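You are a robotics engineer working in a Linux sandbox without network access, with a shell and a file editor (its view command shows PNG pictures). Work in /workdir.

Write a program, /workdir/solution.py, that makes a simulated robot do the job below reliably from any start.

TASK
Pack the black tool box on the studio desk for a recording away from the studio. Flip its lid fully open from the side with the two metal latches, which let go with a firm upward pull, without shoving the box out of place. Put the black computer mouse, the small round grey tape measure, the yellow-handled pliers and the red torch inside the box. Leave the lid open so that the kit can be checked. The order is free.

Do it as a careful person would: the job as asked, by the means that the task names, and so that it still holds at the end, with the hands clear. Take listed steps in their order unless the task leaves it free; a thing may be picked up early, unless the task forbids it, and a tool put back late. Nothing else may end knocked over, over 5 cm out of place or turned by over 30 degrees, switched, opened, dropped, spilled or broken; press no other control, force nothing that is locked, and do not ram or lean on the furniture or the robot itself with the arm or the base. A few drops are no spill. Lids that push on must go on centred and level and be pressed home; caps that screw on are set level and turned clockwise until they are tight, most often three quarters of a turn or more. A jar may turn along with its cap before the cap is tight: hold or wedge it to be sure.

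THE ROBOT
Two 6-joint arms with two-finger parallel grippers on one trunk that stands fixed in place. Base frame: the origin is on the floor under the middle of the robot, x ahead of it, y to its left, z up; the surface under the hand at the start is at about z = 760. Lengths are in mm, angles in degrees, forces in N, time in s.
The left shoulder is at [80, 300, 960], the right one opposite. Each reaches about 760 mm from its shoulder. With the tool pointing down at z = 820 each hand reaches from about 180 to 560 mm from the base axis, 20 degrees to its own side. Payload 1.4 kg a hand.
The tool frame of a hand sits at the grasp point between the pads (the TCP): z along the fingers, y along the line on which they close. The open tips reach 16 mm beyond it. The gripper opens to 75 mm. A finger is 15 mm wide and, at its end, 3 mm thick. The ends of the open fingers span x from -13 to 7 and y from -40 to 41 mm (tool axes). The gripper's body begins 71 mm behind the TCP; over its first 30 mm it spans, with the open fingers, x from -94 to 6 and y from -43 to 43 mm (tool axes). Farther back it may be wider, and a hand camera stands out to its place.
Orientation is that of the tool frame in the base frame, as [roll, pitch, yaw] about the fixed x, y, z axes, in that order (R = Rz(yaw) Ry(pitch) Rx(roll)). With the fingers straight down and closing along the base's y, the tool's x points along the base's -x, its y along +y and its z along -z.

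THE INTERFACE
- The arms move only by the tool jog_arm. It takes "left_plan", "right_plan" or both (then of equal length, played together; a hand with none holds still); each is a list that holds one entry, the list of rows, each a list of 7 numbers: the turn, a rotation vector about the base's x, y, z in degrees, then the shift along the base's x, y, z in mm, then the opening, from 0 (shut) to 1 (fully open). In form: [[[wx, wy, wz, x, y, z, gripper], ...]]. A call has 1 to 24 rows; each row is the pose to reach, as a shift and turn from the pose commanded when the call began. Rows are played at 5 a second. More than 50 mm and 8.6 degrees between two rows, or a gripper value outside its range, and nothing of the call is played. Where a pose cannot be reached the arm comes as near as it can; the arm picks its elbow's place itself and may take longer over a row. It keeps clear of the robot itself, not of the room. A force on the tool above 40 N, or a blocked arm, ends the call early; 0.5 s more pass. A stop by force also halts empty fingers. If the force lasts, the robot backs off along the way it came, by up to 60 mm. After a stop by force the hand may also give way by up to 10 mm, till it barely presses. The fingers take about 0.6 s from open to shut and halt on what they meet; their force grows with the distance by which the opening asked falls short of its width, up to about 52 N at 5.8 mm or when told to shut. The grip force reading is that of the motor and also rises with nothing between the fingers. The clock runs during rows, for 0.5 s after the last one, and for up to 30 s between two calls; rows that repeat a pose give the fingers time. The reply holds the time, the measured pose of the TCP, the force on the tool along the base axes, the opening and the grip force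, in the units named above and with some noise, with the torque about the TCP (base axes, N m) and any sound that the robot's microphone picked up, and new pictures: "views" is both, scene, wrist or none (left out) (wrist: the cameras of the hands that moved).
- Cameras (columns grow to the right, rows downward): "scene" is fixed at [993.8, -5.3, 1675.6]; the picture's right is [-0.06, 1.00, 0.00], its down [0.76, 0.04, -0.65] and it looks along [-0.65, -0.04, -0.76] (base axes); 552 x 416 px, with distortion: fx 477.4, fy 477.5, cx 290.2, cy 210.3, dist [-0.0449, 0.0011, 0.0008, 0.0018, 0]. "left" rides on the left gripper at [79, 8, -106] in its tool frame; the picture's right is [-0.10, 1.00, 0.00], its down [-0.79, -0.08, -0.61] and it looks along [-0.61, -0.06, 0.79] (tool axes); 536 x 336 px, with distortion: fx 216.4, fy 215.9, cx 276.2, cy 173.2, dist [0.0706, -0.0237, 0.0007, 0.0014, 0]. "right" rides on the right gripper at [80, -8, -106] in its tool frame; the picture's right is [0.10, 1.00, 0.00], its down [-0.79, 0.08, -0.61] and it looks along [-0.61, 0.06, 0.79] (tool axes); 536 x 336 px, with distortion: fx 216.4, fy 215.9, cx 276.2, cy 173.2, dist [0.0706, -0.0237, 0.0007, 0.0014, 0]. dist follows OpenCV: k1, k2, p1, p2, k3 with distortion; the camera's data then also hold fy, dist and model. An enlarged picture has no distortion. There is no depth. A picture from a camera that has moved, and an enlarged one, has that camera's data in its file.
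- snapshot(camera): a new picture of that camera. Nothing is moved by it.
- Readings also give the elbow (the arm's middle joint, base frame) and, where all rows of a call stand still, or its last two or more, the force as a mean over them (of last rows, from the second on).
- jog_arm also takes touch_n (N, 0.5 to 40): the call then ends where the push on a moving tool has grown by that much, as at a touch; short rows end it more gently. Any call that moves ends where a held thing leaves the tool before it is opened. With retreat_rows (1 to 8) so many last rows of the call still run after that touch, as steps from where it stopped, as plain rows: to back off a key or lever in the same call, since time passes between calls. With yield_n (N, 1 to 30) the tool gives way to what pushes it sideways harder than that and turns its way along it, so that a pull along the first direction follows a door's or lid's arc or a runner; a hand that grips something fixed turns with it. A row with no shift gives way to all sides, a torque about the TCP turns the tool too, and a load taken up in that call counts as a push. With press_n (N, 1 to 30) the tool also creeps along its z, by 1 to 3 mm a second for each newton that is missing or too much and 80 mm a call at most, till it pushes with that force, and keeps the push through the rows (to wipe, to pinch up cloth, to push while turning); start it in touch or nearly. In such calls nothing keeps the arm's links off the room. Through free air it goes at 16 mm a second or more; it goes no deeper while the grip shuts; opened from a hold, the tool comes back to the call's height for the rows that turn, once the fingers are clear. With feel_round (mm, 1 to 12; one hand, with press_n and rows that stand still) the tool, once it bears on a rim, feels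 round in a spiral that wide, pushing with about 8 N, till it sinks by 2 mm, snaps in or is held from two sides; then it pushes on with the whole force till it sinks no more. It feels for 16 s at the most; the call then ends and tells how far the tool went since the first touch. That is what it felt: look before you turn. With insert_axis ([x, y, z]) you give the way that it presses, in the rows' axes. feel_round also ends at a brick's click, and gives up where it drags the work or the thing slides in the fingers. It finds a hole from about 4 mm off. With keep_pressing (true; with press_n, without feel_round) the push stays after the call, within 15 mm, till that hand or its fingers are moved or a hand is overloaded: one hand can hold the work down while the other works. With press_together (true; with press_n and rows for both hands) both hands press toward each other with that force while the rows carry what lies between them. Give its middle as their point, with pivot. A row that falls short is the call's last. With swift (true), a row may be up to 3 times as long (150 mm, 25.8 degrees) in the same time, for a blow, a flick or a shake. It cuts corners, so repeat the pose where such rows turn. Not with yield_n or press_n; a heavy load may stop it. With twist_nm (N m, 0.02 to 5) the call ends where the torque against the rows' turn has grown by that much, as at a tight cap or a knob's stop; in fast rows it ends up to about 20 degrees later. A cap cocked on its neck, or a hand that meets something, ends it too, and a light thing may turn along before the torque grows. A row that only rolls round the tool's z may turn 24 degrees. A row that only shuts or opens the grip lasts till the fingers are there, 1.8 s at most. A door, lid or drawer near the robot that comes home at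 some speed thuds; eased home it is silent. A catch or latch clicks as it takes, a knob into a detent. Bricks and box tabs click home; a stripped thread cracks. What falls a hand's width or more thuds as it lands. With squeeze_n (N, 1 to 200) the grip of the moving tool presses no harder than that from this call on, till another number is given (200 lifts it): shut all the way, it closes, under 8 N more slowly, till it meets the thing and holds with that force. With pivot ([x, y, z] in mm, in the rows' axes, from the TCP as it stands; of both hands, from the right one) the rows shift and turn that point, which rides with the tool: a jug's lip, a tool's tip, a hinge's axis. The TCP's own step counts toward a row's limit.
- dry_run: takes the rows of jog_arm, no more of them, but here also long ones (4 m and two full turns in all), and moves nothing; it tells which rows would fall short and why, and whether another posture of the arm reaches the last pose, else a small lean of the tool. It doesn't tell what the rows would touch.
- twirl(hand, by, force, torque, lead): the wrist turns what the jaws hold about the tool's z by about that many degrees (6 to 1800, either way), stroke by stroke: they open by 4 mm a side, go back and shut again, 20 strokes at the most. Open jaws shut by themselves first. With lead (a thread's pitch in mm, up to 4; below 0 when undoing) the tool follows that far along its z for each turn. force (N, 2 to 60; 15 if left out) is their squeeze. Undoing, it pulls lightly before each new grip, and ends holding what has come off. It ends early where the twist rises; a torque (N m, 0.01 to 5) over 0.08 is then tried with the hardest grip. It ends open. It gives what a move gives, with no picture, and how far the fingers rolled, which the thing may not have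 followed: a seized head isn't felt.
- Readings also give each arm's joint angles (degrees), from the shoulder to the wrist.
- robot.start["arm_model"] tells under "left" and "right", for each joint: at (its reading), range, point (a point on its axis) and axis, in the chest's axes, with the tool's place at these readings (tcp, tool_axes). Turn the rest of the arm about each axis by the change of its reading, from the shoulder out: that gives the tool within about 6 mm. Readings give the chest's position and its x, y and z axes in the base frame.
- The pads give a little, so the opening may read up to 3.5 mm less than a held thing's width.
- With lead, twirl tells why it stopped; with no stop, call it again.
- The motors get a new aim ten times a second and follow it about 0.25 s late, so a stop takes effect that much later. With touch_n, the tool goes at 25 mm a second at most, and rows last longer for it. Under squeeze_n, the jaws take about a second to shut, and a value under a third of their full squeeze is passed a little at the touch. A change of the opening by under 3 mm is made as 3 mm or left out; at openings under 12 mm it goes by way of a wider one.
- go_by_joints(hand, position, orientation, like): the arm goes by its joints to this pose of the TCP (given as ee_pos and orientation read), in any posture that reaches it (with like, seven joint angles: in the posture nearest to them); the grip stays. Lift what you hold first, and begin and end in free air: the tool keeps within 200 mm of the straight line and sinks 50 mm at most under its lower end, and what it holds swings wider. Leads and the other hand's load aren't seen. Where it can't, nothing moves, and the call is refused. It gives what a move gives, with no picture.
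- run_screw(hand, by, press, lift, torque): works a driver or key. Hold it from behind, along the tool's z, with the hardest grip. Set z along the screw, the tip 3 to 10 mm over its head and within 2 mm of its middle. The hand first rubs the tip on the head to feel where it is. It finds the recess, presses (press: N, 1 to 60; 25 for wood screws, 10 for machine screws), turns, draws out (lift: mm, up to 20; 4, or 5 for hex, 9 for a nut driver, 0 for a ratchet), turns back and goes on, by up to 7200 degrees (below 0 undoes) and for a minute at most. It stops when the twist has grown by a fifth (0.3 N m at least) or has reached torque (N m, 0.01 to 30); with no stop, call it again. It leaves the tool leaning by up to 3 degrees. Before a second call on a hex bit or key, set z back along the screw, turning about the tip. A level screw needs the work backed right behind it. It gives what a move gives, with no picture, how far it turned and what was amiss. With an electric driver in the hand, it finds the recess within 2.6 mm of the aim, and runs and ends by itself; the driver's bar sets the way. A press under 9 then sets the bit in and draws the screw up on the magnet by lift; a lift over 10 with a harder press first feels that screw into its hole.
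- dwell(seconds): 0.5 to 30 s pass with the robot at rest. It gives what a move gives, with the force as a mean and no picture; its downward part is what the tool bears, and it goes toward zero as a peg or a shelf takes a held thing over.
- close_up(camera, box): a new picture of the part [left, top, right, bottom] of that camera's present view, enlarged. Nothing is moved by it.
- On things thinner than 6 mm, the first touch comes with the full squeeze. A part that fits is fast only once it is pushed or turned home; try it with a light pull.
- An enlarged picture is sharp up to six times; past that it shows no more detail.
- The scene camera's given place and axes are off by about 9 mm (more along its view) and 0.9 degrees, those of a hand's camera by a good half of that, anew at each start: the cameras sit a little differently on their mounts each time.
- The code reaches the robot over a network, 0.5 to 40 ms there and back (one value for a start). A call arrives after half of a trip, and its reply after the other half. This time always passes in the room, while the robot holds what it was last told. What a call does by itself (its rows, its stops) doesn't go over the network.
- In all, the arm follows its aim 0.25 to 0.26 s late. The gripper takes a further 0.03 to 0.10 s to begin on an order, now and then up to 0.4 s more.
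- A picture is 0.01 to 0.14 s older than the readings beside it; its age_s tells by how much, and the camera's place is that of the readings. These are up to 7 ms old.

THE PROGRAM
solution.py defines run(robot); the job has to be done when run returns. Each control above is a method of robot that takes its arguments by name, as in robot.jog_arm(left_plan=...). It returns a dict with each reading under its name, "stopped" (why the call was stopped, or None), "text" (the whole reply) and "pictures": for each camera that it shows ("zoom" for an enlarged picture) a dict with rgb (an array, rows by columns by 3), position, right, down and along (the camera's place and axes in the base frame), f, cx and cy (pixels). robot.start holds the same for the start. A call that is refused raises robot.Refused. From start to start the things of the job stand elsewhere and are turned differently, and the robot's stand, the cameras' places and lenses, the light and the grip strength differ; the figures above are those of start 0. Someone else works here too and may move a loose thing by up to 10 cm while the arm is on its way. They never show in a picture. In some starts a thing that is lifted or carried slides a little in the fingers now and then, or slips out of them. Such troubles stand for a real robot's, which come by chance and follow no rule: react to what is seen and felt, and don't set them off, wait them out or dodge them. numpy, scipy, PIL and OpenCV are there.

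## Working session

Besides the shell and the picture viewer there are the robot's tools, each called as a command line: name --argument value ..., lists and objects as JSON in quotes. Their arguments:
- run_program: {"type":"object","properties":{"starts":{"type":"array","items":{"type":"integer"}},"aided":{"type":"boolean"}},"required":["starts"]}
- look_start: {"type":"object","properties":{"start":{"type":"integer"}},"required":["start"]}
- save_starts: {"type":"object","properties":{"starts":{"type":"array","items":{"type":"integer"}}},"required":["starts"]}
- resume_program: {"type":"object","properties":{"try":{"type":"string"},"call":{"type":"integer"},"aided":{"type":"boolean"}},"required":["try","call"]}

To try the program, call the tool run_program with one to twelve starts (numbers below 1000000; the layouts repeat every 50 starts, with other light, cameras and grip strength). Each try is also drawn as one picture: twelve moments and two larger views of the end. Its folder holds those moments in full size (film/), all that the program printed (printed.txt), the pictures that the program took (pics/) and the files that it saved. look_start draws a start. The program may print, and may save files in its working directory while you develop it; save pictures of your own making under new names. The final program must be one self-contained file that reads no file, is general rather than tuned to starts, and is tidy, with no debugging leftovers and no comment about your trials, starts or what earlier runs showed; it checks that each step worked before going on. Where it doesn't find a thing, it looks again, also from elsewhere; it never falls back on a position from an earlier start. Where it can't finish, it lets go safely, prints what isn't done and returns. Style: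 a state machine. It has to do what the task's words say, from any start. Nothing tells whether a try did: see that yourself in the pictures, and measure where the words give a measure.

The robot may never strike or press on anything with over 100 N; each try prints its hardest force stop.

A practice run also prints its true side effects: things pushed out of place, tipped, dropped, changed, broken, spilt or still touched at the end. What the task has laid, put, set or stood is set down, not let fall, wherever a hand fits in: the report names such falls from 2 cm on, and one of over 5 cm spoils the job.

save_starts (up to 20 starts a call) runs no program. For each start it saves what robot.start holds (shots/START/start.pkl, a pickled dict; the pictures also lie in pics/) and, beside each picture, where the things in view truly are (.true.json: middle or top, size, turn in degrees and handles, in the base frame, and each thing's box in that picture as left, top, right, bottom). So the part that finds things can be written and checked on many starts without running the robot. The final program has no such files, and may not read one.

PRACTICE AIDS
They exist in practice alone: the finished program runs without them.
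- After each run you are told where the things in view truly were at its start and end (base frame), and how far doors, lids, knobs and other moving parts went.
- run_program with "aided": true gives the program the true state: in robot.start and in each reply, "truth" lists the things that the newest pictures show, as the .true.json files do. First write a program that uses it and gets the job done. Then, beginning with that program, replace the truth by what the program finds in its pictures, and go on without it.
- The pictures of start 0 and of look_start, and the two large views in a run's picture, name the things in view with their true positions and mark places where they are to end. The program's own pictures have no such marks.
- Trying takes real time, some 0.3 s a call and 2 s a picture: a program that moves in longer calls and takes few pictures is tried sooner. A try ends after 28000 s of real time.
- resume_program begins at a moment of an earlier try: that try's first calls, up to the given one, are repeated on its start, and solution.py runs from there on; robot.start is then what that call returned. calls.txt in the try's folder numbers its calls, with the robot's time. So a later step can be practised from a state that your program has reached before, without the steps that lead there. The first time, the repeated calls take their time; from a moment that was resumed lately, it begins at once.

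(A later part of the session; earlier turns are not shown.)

run_program --starts '[76,61,80]' --aided true

```text
start 76: the program ran to its end; ended at 633 s after 321 calls; force stops 0; side effects: none; picture: runs/072_start76/film.png
truly, at the start (base frame, mm): tool box lid middle [487.0, 196.0, 927.0], turned to -0.0 degrees (shut 0.0, open 105.0); computer mouse middle [488.0, -227.0, 779.0], turned 139.0 degrees; tool box middle [488.0, 196.0, 821.0], turned -81.0 degrees; tape measure middle [246.0, 149.0, 793.0], turned -116.0 degrees; pliers middle [322.0, -258.0, 768.0], turned -41.0 degrees; torch middle [214.0, -26.0, 782.0], turned -73.0 degrees; tumbler middle [490.0, -410.0, 806.0], turned -90.0 degrees; mug middle [520.0, -530.0, 807.0], turned -30.0 degrees; controller undo key middle [670.0, -286.0, 794.0], slid to -0.0 (shut 0.0, open 3.0); controller bounce key middle [670.0, -320.0, 794.0], slid to -0.0 (shut 0.0, open 3.0); controller stop key middle [670.0, -252.0, 794.0], slid to -0.0 (shut 0.0, open 3.0); controller play key middle [670.0, -218.0, 794.0], slid to -0.0 (shut 0.0, open 3.0); controller record key middle [670.0, -184.0, 794.0], slid to -0.0 (shut 0.0, open 3.0); notepad middle [380.0, 530.0, 764.0], turned -90.0 degrees; controller arm key middle [670.0, -150.0, 794.0], slid to -0.0 (shut 0.0, open 3.0); transport controller middle [710.0, -270.0, 775.0], turned -90.0 degrees
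truly, at the end (base frame, mm): tool box lid middle [644.0, 222.0, 977.0], turned to 105.0 degrees (shut 0.0, open 105.0); computer mouse middle [491.0, 187.0, 797.0], turned -161.0 degrees; tool box middle [472.0, 193.0, 821.0], turned -80.0 degrees; tape measure middle [449.0, 75.0, 797.0], turned -116.0 degrees; pliers middle [478.0, 152.0, 772.0], turned -67.0 degrees; torch middle [523.0, 264.0, 786.0], turned -75.0 degrees; notepad middle [380.0, 530.0, 764.0], turned -90.0 degrees; tumbler middle [490.0, -410.0, 806.0], turned -90.0 degrees; mug middle [520.0, -530.0, 807.0], turned -30.0 degrees; water bottle middle [590.0, 490.0, 866.0], turned -90.0 degrees
truly, parts that move: tool box lid turns from 0 (shut) to 105 (open) degrees: -0 at the start, -0 to 105 on the way, 105 at the end; controller undo key slides from 0 (shut) to 3 (open) mm: -0 at the start, -0 to -0 on the way, -0 at the end; controller bounce key slides from 0 (shut) to 3 (open) mm: -0 at the start, -0 to -0 on the way, -0 at the end; controller stop key slides from 0 (shut) to 3 (open) mm: -0 at the start, -0 to -0 on the way, -0 at the end; controller play key slides from 0 (shut) to 3 (open) mm: -0 at the start, -0 to -0 on the way, -0 at the end; controller record key slides from 0 (shut) to 3 (open) mm: -0 at the start, -0 to -0 on the way, -0 at the end; controller arm key slides from 0 (shut) to 3 (open) mm: -0 at the start, -0 to -0 on the way, -0 at the end; controller level fader slides from 0 (shut) to 70 (open) mm: 35 at the start, 35 to 35 on the way, 35 at the end
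.63 rival [ 0.  -0.1  0. ] 0.63 true z [-2. 17.] tilt 1 [ 4.  -1.3  0.8]
  hover [1.3 0.  0.3] 0.6 rival [-0.3 -0.4 -0.6] 0.6 true z [-2. 17.] tilt 1 [ 2.6 -1.3  0.5]
  down [-1.2  0.6  2.5] dz -2.62 123.59
  grip 50.0 [-0.7 -0.2  2.9]
  over 50.0 true z [125. 165.] tilt 18 
  set 50.0 [ 0.1 -0.6  2.8] true z [-3. 37.] tilt 18 
  left true z [ 2. 21.] tilt 1 [-4.2 -0.2  0.6]
  spot 2 True pliers [  1.7   0.8 359.8] 0.73 true z [ 2. 21.] tilt 1 [-5.9 -1.   0.8]
torch Packing right [  0.5  36.2  19.4  13.8  90.  -41.7  47.6  28.2  97.3  38.9 -36.4] 12.19 loss 0.0 fall 4.15
  hover [-2.   3.1 -0.3] 0.58 rival [-0.1 -0.   0.1] 0.57 true z [ 0. 44.] tilt 0 [5.4 2.1 0.8]
  hover [-0.9  3.1  0.4] 0.44 rival [ -26.4  116.7 -186.6] 0.35 true z [ 0. 44.] tilt 0 [4.9 1.5 0.4]
  down [-1.5  0.3 -3.1] dz 3.29 125.37
  grip 28.0 [-1.3  0.4  0.4]
  over 28.0 true z [111. 176.] tilt 54 
  set 28.0 [1.  2.1 5.3] true z [-6. 62.] tilt 56 
  left true z [-6. 57.] tilt 36 [-10.6   2.9   0.9]
  spot 2 True torch [ -9.2  -1.4 357.9] 0.65 true z [-6. 57.] tilt 36 [-1.4  4.3  3. ]
mouse Packing right [  0.5   8.7   0.1  -3.6  90.   16.7  24.3  21.1  80.5  34.9 -26.6] 11.78 loss 0.0 fall 27.52
  hover [-3.7 -0.9  4. ] 0.51 rival [-0.4 -0.2  1.5] 0.53 true z [ 0. 38.] tilt 0 [ 7.3  7.  -4.8]
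  hover [ 0.9  0.2 -4. ] 0.43 rival [ 74.9 -69.6  33.4] 0.39 true z [ 0. 38.] tilt 0 [ 5.9  6.2 -0.8]
  down [1.9 0.6 3.3] dz -3.57 85.16
  grip 62.0 [1.9 0.5 3.3]
  over 62.0 true z [125. 228.] tilt 36 
  set 62.0 [ 1.2 -0.3  4.7] true z [  1. 104.] tilt 37 
  left true z [13. 62.] tilt 7 [-17.6   7.8  16.4]
  spot 2 True mouse [-13.2  13.2 365.9] 0.43 true z [13. 62.] tilt 7 [-4.5 -5.4 10.5]
  spot 3 True mouse [-32.5  -6.4 375.5] 0.4 true z [13. 62.] tilt 7 [14.8 14.2  0.9]
tape measure Packing left [  0.5  -7.7  -0.    0.2  89.9 115.9 -43.8  26.5  62.1  -7.9  -0.7] 22.33 loss 0.0 fall 0.19
  hover [ 1.2 -1.3  0.3] 0.39 rival [ 0.2  0.2 -0.2] 0.39 true z [ 0. 67.] tilt 1 [1.  4.5 0.5]
  hover [ 2.  -1.1 -3.9] 0.36 rival [   0.     0.  -180.2] 0.36 true z [ 0. 67.] tilt 1 [-0.6  5.2  4.6]
  down [0.6 0.6 0.6] dz -0.49 140.68
  grip 32.0 [0.5 0.9 1.8]
  over 32.0 true z [130. 200.] tilt 2 
  set 32.0 [-0.3 -0.7  2.9] true z [ 4. 73.] tilt 2 
  left true z [ 4. 71.] tilt 1 [2.2 8.1 1.7]
  spot 2 True tape measure [ -0.4   0.8 358.2] 0.5 true z [ 4. 71.] tilt 1 [2.6 7.3 3.5]
== 312 finish t 598
box fit [ 2.6 -1.2  0.2] 103.99 0.39 0.2
== 321 done t 633
The kit is in the box and the lid is open.

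start 61: the program ran to its end; ended at 825 s after 430 calls; force stops 0; side effects: none; picture: runs/072_start61/film.png
truly, at the start (base frame, mm): tool box lid middle [449.0, 67.0, 927.0], turned to -0.0 degrees (shut 0.0, open 105.0); computer mouse middle [401.0, -332.0, 779.0], turned -37.0 degrees; tool box middle [450.0, 67.0, 821.0], turned -101.0 degrees; tape measure middle [256.0, 208.0, 793.0], turned -54.0 degrees; pliers middle [237.0, -345.0, 768.0], turned 29.0 degrees; torch middle [385.0, -195.0, 782.0], turned 179.0 degrees; notepad middle [380.0, 430.0, 764.0], turned -90.0 degrees; water bottle middle [590.0, 390.0, 866.0], turned -90.0 degrees; lid middle [590.0, 390.0, 970.0], turned -90.0 degrees; tumbler middle [490.0, -510.0, 806.0], turned -90.0 degrees; controller play key middle [670.0, -318.0, 794.0], slid to -0.0 (shut 0.0, open 3.0); controller record key middle [670.0, -284.0, 794.0], slid to -0.0 (shut 0.0, open 3.0); controller stop key middle [670.0, -352.0, 794.0], slid to -0.0 (shut 0.0, open 3.0); controller arm key middle [670.0, -250.0, 794.0], slid to -0.0 (shut 0.0, open 3.0); controller undo key middle [670.0, -386.0, 794.0], slid to -0.0 (shut 0.0, open 3.0); controller bounce key middle [670.0, -420.0, 794.0], slid to -0.0 (shut 0.0, open 3.0)
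truly, at the end (base frame, mm): tool box lid middle [614.0, 35.0, 977.0], turned to 105.0 degrees (shut 0.0, open 105.0); computer mouse middle [499.0, 163.0, 783.0], turned -36.0 degrees; tool box middle [442.0, 66.0, 821.0], turned -100.0 degrees; tape measure middle [414.0, -24.0, 797.0], turned -101.0 degrees; pliers middle [428.0, 72.0, 772.0], turned -74.0 degrees; torch middle [495.0, 37.0, 783.0], turned -103.0 degrees; notepad middle [380.0, 430.0, 764.0], turned -90.0 degrees; lid middle [590.0, 390.0, 970.0], turned -90.0 degrees; tumbler middle [490.0, -510.0, 806.0], turned -90.0 degrees; water bottle middle [590.0, 390.0, 866.0], turned -90.0 degrees; mug middle [520.0, -630.0, 807.0], turned -30.0 degrees
truly, parts that move: tool box lid turns from 0 (shut) to 105 (open) degrees: -0 at the start, -0 to 105 on the way, 105 at the end; controller play key slides from 0 (shut) to 3 (open) mm: -0 at the start, -0 to -0 on the way, -0 at the end; controller record key slides from 0 (shut) to 3 (open) mm: -0 at the start, -0 to -0 on the way, -0 at the end; controller stop key slides from 0 (shut) to 3 (open) mm: -0 at the start, -0 to -0 on the way, -0 at the end; controller arm key slides from 0 (shut) to 3 (open) mm: -0 at the start, -0 to -0 on the way, -0 at the end; controller undo key slides from 0 (shut) to 3 (open) mm: -0 at the start, -0 to -0 on the way, -0 at the end; controller bounce key slides from 0 (shut) to 3 (open) mm: -0 at the start, -0 to -0 on the way, -0 at the end; interface speaker pair key slides from 0 (shut) to 3 (open) mm: -0 at the start, -0 to -0 on the way, -0 at the end
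4 0.23
== 291 find t 577
  spot 2 False torch [ 6.3 18.6 -3.2] 0.67 true z [-10.  51.] tilt 72 [ 0.9 12.7  5.3]
torch Packing right [  0.5  19.2  10.4 -13.5  81.   19.3  51.   21.2  75.8  19.  -16.8] 21.68 loss 0.0 fall 0.52
  hover [-3.1  1.7  0.4] 0.49 rival [ 0.2 -0.  -0. ] 0.49 true z [-10.  51.] tilt 72 [ 4.  11.   4.9]
  hover [-2.5  1.   0.2] 0.44 rival [-0.1  0.   0.1] 0.44 true z [-10.  51.] tilt 72 [ 4.9 10.1  4.8]
  down [ 1.3 -0.3 -2.5] dz 1.89 131.96
  grip 29.0 [-0.8 -0.5  0.2]
  call 312 STOP row 13 (right hand): the held thing left the tool
pick: the torch has slipped
== 312 recover t 623
  slipped at [ 349.4 -201.5  861.8] 0.0 true z [-10.  51.] tilt 72 [-16.2  -0.2   2.9]
  adrift left [ 0.  -0.1  0.8]
  adrift right [ 1.4  1.2 -0.5]
box fit [1.4 0.9 0.3] 104.87 0.39 0.2
== 326 find t 645
  spot 2 False tape measure [ 5.9  3.6 -8. ] 0.38 true z [ 0. 67.] tilt 1 [  -5.9   -2.3 -179. ]
  spot 3 False tape measure [ 5.7  4.1 -8. ] 0.42 true z [ 0. 67.] tilt 1 [  -5.7   -2.7 -179. ]
tape measure Packing left [   0.5   13.2    0.9   -0.    90.    93.8  -20.    25.9 -101.5   13.2    2.8] 23.6 loss 0.0 fall 0.33
  hover [  4.1 -10.4   4. ] 0.32 rival [ -6.1  13.6 176.6] 0.3 true z [ 0. 67.] tilt 1 [ -9.7   7.7 177. ]
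  hover [-4.8  5.3 -0.4] 0.29 rival [1.3 1.1 7.5] 0.32 true z [ 0. 67.] tilt 1 [  -1.6   -6.3 -179.5]
  down [-0.6  0.   0.3] dz -0.19 146.07
  grip 31.8 [ 0.2 -0.6  1. ]
  over 31.8 true z [128. 198.] tilt 2 
  set 31.8 [-0.7  0.5  3.9] true z [ 4. 73.] tilt 2 
  left true z [ 4. 71.] tilt 1 [  -2.5    5.3 -179.3]
  spot 2 True tape measure [  2.2  -3.9 180.4] 0.45 true z [ 4. 71.] tilt 1 [-4.7  9.2  0.3]
== 376 find t 729
  spot 2 False torch [ 1.4 -4.7 -2.7] 0.64 true z [-10.  51.] tilt 72 [ 3.6 14.3  5.1]
torch Packing right [  0.5   8.9   8.  -17.4  81.3  13.2  51.6  14.4  74.   11.  -27.3] 20.88 loss 0.0 fall 3.76
  hover [-6.7  5.4  1. ] 0.49 rival [-0.2 -0.   0. ] 0.49 true z [-10.  51.] tilt 72 [10.3  8.9  4.1]
  hover [0.2 1.3 0.5] 0.4 rival [ 0.   0.1 -0.1] 0.4 true z [-10.  51.] tilt 72 [8.  8.2 3.8]
  down [-0.2 -0.8 -0.8] dz 0.73 126.03
  grip 29.1 [ 0.3 -1.2  0.2]
  over 29.1 true z [121. 180.] tilt 106 
  set 29.1 [ 1.7 -0.7  3.8] true z [-5. 55.] tilt 107 
  left true z [-8. 54.] tilt 102 [-15.   20.8   2.2]
  spot 2 True torch [ -7.   11.9 357.7] 0.67 true z [-8. 54.] tilt 102 [-8.   8.9  4.5]
== 423 finish t 804
box fit [ 0.4 -2.3 -0.3] 104.75 0.35 0.23
== 430 done t 825
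The kit is in the box and the lid is open.

start 80: the program ran to its end; ended at 711 s after 377 calls; force stops 0; side effects: none; picture: runs/072_start80/film.png
truly, at the start (base frame, mm): tool box lid middle [532.0, 48.0, 927.0], turned to -0.0 degrees (shut 0.0, open 105.0); computer mouse middle [488.0, -275.0, 779.0], turned 7.0 degrees; tool box middle [532.0, 49.0, 821.0], turned 3.0 degrees; tape measure middle [336.0, 212.0, 793.0], turned -163.0 degrees; pliers middle [342.0, -322.0, 768.0], turned -77.0 degrees; torch middle [260.0, 15.0, 782.0], turned 76.0 degrees; notepad middle [430.0, 480.0, 764.0], turned -90.0 degrees; tumbler middle [540.0, -460.0, 806.0], turned -90.0 degrees; water bottle middle [640.0, 440.0, 866.0], turned -90.0 degrees; lid middle [640.0, 440.0, 970.0], turned -90.0 degrees; mug middle [570.0, -580.0, 807.0], turned -30.0 degrees; controller stop key middle [720.0, -302.0, 794.0], slid to -0.0 (shut 0.0, open 3.0); controller play key middle [720.0, -268.0, 794.0], slid to -0.0 (shut 0.0, open 3.0); controller undo key middle [720.0, -336.0, 794.0], slid to -0.0 (shut 0.0, open 3.0); controller record key middle [720.0, -234.0, 794.0], slid to -0.0 (shut 0.0, open 3.0); controller bounce key middle [720.0, -370.0, 794.0], slid to -0.0 (shut 0.0, open 3.0)
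truly, at the end (base frame, mm): tool box lid middle [523.0, 212.0, 977.0], turned to 105.0 degrees (shut 0.0, open 105.0); computer mouse middle [549.0, 9.0, 794.0], turned 63.0 degrees; tool box middle [529.0, 37.0, 821.0], turned 2.0 degrees; tape measure middle [391.0, 12.0, 797.0], turned 10.0 degrees; pliers middle [552.0, 37.0, 772.0], turned 22.0 degrees; torch middle [516.0, 78.0, 787.0], turned 12.0 degrees; notepad middle [430.0, 480.0, 764.0], turned -90.0 degrees; lid middle [640.0, 440.0, 970.0], turned -90.0 degrees; tumbler middle [540.0, -460.0, 806.0], turned -90.0 degrees; mug middle [570.0, -580.0, 807.0], turned -30.0 degrees; water bottle middle [640.0, 440.0, 866.0], turned -90.0 degrees
truly, parts that move: tool box lid turns from 0 (shut) to 105 (open) degrees: -0 at the start, -0 to 105 on the way, 105 at the end; controller stop key slides from 0 (shut) to 3 (open) mm: -0 at the start, -0 to -0 on the way, -0 at the end; controller play key slides from 0 (shut) to 3 (open) mm: -0 at the start, -0 to -0 on the way, -0 at the end; controller undo key slides from 0 (shut) to 3 (open) mm: -0 at the start, -0 to -0 on the way, -0 at the end; controller record key slides from 0 (shut) to 3 (open) mm: -0 at the start, -0 to -0 on the way, -0 at the end; controller bounce key slides from 0 (shut) to 3 (open) mm: -0 at the start, -0 to -0 on the way, -0 at the end; controller arm key slides from 0 (shut) to 3 (open) mm: -0 at the start, -0 to -0 on the way, -0 at the end; interface mute key slides from 0 (shut) to 3 (open) mm: -0 at the start, -0 to -0 on the way, -0 at the end
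0.7 2.2 0.2] 0.54 rival [-0.1 -0.3  0.1] 0.54 true z [ 0. 44.] tilt 0 [ 2.3 -6.1 -0.3]
  hover [-2.1  1.7  1.1] 0.44 rival [ 4.5 19.9  0. ] 0.43 true z [ 0. 44.] tilt 0 [ 4.5 -6.4 -1.3]
  down [-0.6  1.6 -2.7] dz 2.52 125.35
  grip 29.2 [-2.8  0.  -1.3]
  over 29.2 true z [120. 189.] tilt 9 
  set 29.2 [-0.8  4.9  7.8] true z [ 2. 73.] tilt 10 
  left true z [ 0. 54.] tilt 12 [-4.9 -3.2  5.5]
  spot 2 True torch [-3.5  3.6  8.5] 0.57 true z [ 0. 54.] tilt 12 [-1.4 -6.8 -3.1]
mouse Packing right [ -0.5 -21.2  -0.8   2.2  79.3  11.4 -26.    0.5 151.4 -16.6  -9.3] 16.32 loss 0.0 fall 13.46
  hover [-2.7 -3.2 -4. ] 0.5 rival [ 0.3  0.1 -0.5] 0.5 true z [ 0. 38.] tilt 0 [ 1.7 -2.9 -0.4]
  hover [1.  0.7 1.7] 0.42 rival [-3.7 -2.9 -5.3] 0.39 true z [ 0. 38.] tilt 0 [ 0.7 -3.6 -2.1]
  down [-0.7 -0.7  1.5] dz -1.68 86.35
  grip 58.6 [-0.9  0.3  1.9]
  over 58.6 true z [139. 194.] tilt 9 
  set 58.5 [ 1.3 -1.1  3.5] true z [ 9. 64.] tilt 9 
  left true z [-2. 70.] tilt 19 [ 8.5 -8.4  1.1]
  spot 2 True mouse [-47.5 -33.4  37.6] 0.29 true z [-2. 70.] tilt 19 [ 56.   25.  -36.5]
  spot 3 True mouse [-33.6   8.6  38.3] 0.31 true z [-2. 70.] tilt 19 [ 42.2 -17.  -37.1]
  spot 4 True mouse [ -65.3   46.5 -131.3] 0.35 true z [-2. 70.] tilt 19 [ 73.9 -54.9 132.5]
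  spot 2 True mouse [120.5  25.9 -69.5] 0.36 true z [-2. 70.] tilt 19 [-112.   -34.3   70.6]
  spot 3 True mouse [122.8  26.1 -66. ] 0.39 true z [-2. 70.] tilt 19 [-114.3  -34.5   67.1]
  spot 2 False mouse [ -19.1 -313.  -118.1] 0.33 true z [-2. 70.] tilt 19 [ 27.6 -55.3 119.2]
  spot 3 False mouse [ -73.8 -133.8 -134. ] 0.4 true z [-2. 70.] tilt 19 [ 82.4 125.4 135.1]
tape measure Packing left [  -0.5    3.2   -0.8   -0.5   90.  -135.2  -27.2   41.7    9.     3.1   -0.5] 23.31 loss 0.0 fall 0.09
  hover [2.8 2.4 2.8] 0.34 rival [ -0.5  -0.1 181.6] 0.35 true z [ 0. 67.] tilt 1 [ 2.6 -3.5 -0.6]
  hover [-0.1 -0.8  2. ] 0.31 rival [  2.6   4.2 183.5] 0.34 true z [ 0. 67.] tilt 1 [ 4.6 -0.9 -0.8]
  down [-1.1  1.5  0.8] dz -0.76 139.87
  grip 32.1 [-0.6  1.4  2.7]
  over 32.0 true z [131. 200.] tilt 2 
  set 32.0 [-0.8 -0.3  3. ] true z [ 4. 72.] tilt 1 
  left true z [ 4. 71.] tilt 1 [1.6 0.4 0.6]
  spot 2 True tape measure [  4.6   0.9 174.1] 0.39 true z [ 4. 71.] tilt 1 [  -3.    -0.5 -173.5]
  spot 3 True tape measure [  4.5   1.  174. ] 0.41 true z [ 4. 71.] tilt 1 [  -2.9   -0.5 -173.3]
== 370 finish t 687
box fit [-1.7  2.2  0.4] 104.05 0.36 0.21
== 377 done t 711
The kit is in the box and the lid is open.
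```

```bash
cd /workdir/runs; for s in 76 61 80; do echo "#### $s"; grep -v "hover\|  down\|  grip\|  over\|  left\|  spot\|adrift" 072_start$s/printed.txt | cut -c1-170 | sed -n 2,62p; done
```

```text
#### 76
matches 1206 box [487.4 190.2 278.7] 0.66
brink 172.99 -3.6 chest 161.0 -0.4
pliers [ 319.  -255.5  318.5] 0.82 [ 3.  -2.5  0.5]
torch [210.6 -31.2 286.5] 0.76 [3.4 5.2 0.5]
mouse [ 484.4 -233.1  229.8] 0.61 [ 3.6  6.1 -0.8]
tape measure [243.8 145.8 243.2] 0.6 [2.2 3.2 0.8]
== 48 find_latches t 84
fittings [487.4 190.2 278.7] 0.39 0.18 0.17 0.07
== 56 unlatch t 116
lift left 18 [-0.6 15.9  6.7 25.9 -1.4] 16 Flick [ -5.   13.9  19.7 -92.2] -5
91 blow 0 width 21.2 | lid 20.7 z 1 75 box [  0.7 -15.3] 1.0
109 set back [-14.3   0.2   0.2] latched False | lid 2.3 z 1 9 box [ -0.2 -14.1] 1.0
box fit [ 2.6 -1.1 -0.4] 2.71 0.4 0.18
== 115 open_lid t 252
lift left 20 [  0.7 -16.5   5.8  23.5   0.1] 16 (array([ -5.5, 127.4,  -1. ,  -1. ,  -6.7,  22.9,  89.6]), 21)
131 lifted 22.4 [ -0.9  -8.5 -10. ] | lid 14.8 z 1 55 box [ -0.1 -14.1] 1.0
134 under [-8.3 -5.8 -6.1] | lid 16.9 z 1 62 box [ -0.1 -14.1] 1.0
138 left | lid 17.1 z 1 63 box [ -0.1 -14.1] 1.0
141 pushed [ 1.3 -6.6 20.4] | lid 105.0 z 1 199 box [  0.6 -16.3] 1.0
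box fit [-0.2  0.9 -1. ] 101.97 0.36 0.35
box fit [-5.3 -0.4  0.5] 106.54 0.46 0.35
155 end | lid 105.0 z 1 199 box [  0.5 -16.3] 1.0
pliers Packing right [ -0.5  -9.8   1.8  -7.3  90.   35.2  -2.6  21.3 -69.4 -15.5  19.5] 21.52 loss 0.0 fall 7.97
  set 50.0 [ 0.1 -0.6  2.8] true z [-3. 37.] tilt 18 
torch Packing right [  0.5  36.2  19.4  13.8  90.  -41.7  47.6  28.2  97.3  38.9 -36.4] 12.19 loss 0.0 fall 4.15
  set 28.0 [1.  2.1 5.3] true z [-6. 62.] tilt 56 
mouse Packing right [  0.5   8.7   0.1  -3.6  90.   16.7  24.3  21.1  80.5  34.9 -26.6] 11.78 loss 0.0 fall 27.52
  set 62.0 [ 1.2 -0.3  4.7] true z [  1. 104.] tilt 37 
tape measure Packing left [  0.5  -7.7  -0.    0.2  89.9 115.9 -43.8  26.5  62.1  -7.9  -0.7] 22.33 loss 0.0 fall 0.19
  set 32.0 [-0.3 -0.7  2.9] true z [ 4. 73.] tilt 2 
== 312 finish t 598
box fit [ 2.6 -1.2  0.2] 103.99 0.39 0.2
== 321 done t 633
The kit is in the box and the lid is open.
#### 61
matches 729 box [455.5  58.2 257.6] 0.58
brink 185.75 -4.8 chest 171.01 -0.8
pliers [ 223.8 -347.    28.1] 0.65 [13.2  2.   0.9]
torch [ 383.7 -203.4  178.7] 0.74 [1.3 8.4 0.3]
mouse [ 401.2 -342.9   60.4] 0.57 [-0.2 10.9 -7.4]
tape measure [264.1 205.  125.9] 0.61 [  -8.1    3.  -179.9]
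== 48 find_latches t 86
fittings [455.5  58.2 257.6] 0.33 0.01 0.29 0.01
== 56 unlatch t 118
lift left 18 [ 0.2 -7.4  7.1 29.  -0.8] 15 Flick [ -1.   26.1  19.4 -74.7] -1
97 blow 0 width 21.6 | lid 16.1 z 1 59 box [ 3.4 -6.4] 1.0
  call 102 left  SHORT (row 1: the arm can't take that pose from this posture; short by 0.0 mm and 3.0 degrees)
114 set back [-7.9 -0.8  0.1] latched False | lid 2.4 z 1 9 box [ 3.4 -6.4] 1.0
box fit [4.  0.4 0.8] 3.27 0.39 0.2
== 120 open_lid t 252
lift left 20 [  0.5 -15.1   7.   29.1  -1. ] 15 (array([ 57.1,   1.6,   3.7,  10.3,  -9.1,  22.8, -91.6]), 21)
136 lifted 22.1 [-2.2 -6.1 -5.4] | lid 15.7 z 1 58 box [ 3.2 -5.5] 1.0
140 under [ 3.7 -0.7  1.1] | lid 19.9 z 1 73 box [ 3.2 -5.5] 1.0
144 left | lid 19.9 z 1 73 box [ 3.2 -5.5] 1.0
147 pushed [ 1.3 -3.9 13.9] | lid 105.0 z 1 199 box [ 2.6 -7.6] 1.0
box fit [-0.5 -3.9  0.3] 104.23 0.33 0.2
156 end | lid 105.0 z 1 199 box [ 2.6 -7.6] 1.0
pliers Packing right [ -0.5 -18.1   2.7  -3.4  90.   -9.1 -17.1   2.3 -75.  -18.1   8. ] 21.97 loss 0.0 fall 1.84
  set 48.3 [ 1.3 -1.4  4. ] true z [ 2. 24.] tilt 3 
torch Packing right [  0.5  26.5   8.9   3.8  90.  -63.7  38.1  21.8  87.6  27.2 -16.6] 22.97 loss 0.0 fall 1.08
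  call 210 STOP row 14 (right hand): the held thing left the tool
pick: the torch has slipped
== 210 recover t 440
  slipped at [ 348.9 -210.7  849.5] 0.0 true z [-10.  51.] tilt 72 [-22.4  23.2   2. ]
box fit [3.5 3.8 0.2] 104.76 0.38 0.21
mouse Packing right [ -0.5  33.7  -2.5  -1.6  90.  -96.1  29.8  20.1  60.4  37.1  -9.9] 21.89 loss 0.0 fall 3.71
  set 60.0 [2.8 1.9 6.6] true z [ 3. 52.] tilt 6 
tape measure Packing left [  0.4  10.3   2.1  -0.1  90.   57.7 -19.3   1.7 -82.7  10.3   2.7] 22.06 loss 0.0 fall 0.09
  call 276 STOP row 15 (left hand): the held thing left the tool
pick: the tape measure has slipped
== 276 recover t 553
  slipped at [255.8 211.8 880. ] 0.0 true z [ 0. 67.] tilt 1 [ -8.3   9.9 166.1]
box fit [ 2.4 -0.1 -0.1] 104.32 0.4 0.23
== 291 find t 577
torch Packing right [  0.5  19.2  10.4 -13.5  81.   19.3  51.   21.2  75.8  19.  -16.8] 21.68 loss 0.0 fall 0.52
  call 312 STOP row 13 (right hand): the held thing left the tool
pick: the torch has slipped
== 312 recover t 623
  slipped at [ 349.4 -201.5  861.8] 0.0 true z [-10.  51.] tilt 72 [-16.2  -0.2   2.9]
box fit [1.4 0.9 0.3] 104.87 0.39 0.2
== 326 find t 645
tape measure Packing left [   0.5   13.2    0.9   -0.    90.    93.8  -20.    25.9 -101.5   13.2    2.8] 23.6 loss 0.0 fall 0.33
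  set 31.8 [-0.7  0.5  3.9] true z [ 4. 73.] tilt 2 
== 376 find t 729
torch Packing right [  0.5   8.9   8.  -17.4  81.3  13.2  51.6  14.4  74.   11.  -27.3] 20.88 loss 0.0 fall 3.76
  set 29.1 [ 1.7 -0.7  3.8] true z [-5. 55.] tilt 107 
== 423 finish t 804
box fit [ 0.4 -2.3 -0.3] 104.75 0.35 0.23
== 430 done t 825
The kit is in the box and the lid is open.
#### 80
matches 1143 box [530.   51.3 182.4] 0.6
brink 224.78 -3.2 chest 161.0 -0.0
pliers [ 346.3 -315.9  283.6] 0.8 [-4.3 -6.1 -0.6]
torch [257.   18.9  76.1] 0.79 [ 3.  -3.9 -0.1]
mouse [ 489.  -268.9  101.4] 0.61 [-1.  -6.1 -4.4]
tape measure [332.2 214.5  15.4] 0.57 [   3.8   -2.5 -178.4]
== 48 find_latches t 86
fittings [530.   51.3 182.4] 0.1 0.36 -0.08 0.27
tape measure Staging left [  -0.5   -6.4   -2.5    0.2   90.   284.6  300.  -126.6] 12.16 loss 11.0 fall 0.0
  set 32.0 [-1.1 -0.3  1.4] true z [ 0. 68.] tilt 1 
== 93 unlatch t 230
lift left 18 [-0.8 23.6 -4.8 -2.7 -3.6] 17 Flick [ 0.4 -0.4  0.  89.1] 13
132 blow 0 width 22.0 | lid 16.2 z 1 60 box [ -4.1 -26.9] 0.0
156 set back [ 0.3 -7.  -0. ] latched False | lid 2.4 z 1 9 box [ -3.5 -11.9] -1.0
box fit [-3.  -3.6 -1.6] 3.57 0.41 0.13
== 162 open_lid t 350
lift left 103 [-0.9 27.7 -0.5  9.8  1. ] 16 None
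177 lifted 22.5 [-3.8 -2.8 -1.7] | lid 102.6 z 1 201 box [ -3.2 -12. ] -1.0
182 left | lid 105.0 z 1 199 box [ -3.2 -12. ] -1.0
box fit [-6.   4.   1.3] 103.66 0.35 0.18
187 end | lid 105.0 z 1 199 box [ -3.3 -11.9] -1.0
pliers Packing right [-0.5 31.4  0.3 -3.9 90.  13.9  0.2 19.5 22.5 31.5 -0. ] 22.54 loss 0.0 fall 0.28
  set 49.7 [-1.2  0.4  5.1] true z [ 2. 21.] tilt 1 
torch Packing right [-0.8 29.9 -3.3  9.8 82.1  4.8 32.9 13.7  6.4 37.6  2.2] 11.26 loss 0.0 fall 9.78
  set 29.2 [-0.8  4.9  7.8] true z [ 2. 73.] tilt 10 
mouse Packing right [ -0.5 -21.2  -0.8   2.2  79.3  11.4 -26.    0.5 151.4 -16.6  -9.3] 16.32 loss 0.0 fall 13.46
  set 58.5 [ 1.3 -1.1  3.5] true z [ 9. 64.] tilt 9 
tape measure Packing left [  -0.5    3.2   -0.8   -0.5   90.  -135.2  -27.2   41.7    9.     3.1   -0.5] 23.31 loss 0.0 fall 0.09
  set 32.0 [-0.8 -0.3  3. ] true z [ 4. 72.] tilt 1 
== 370 finish t 687
box fit [-1.7  2.2  0.4] 104.05 0.36 0.21
== 377 done t 711
The kit is in the box and the lid is open.
```

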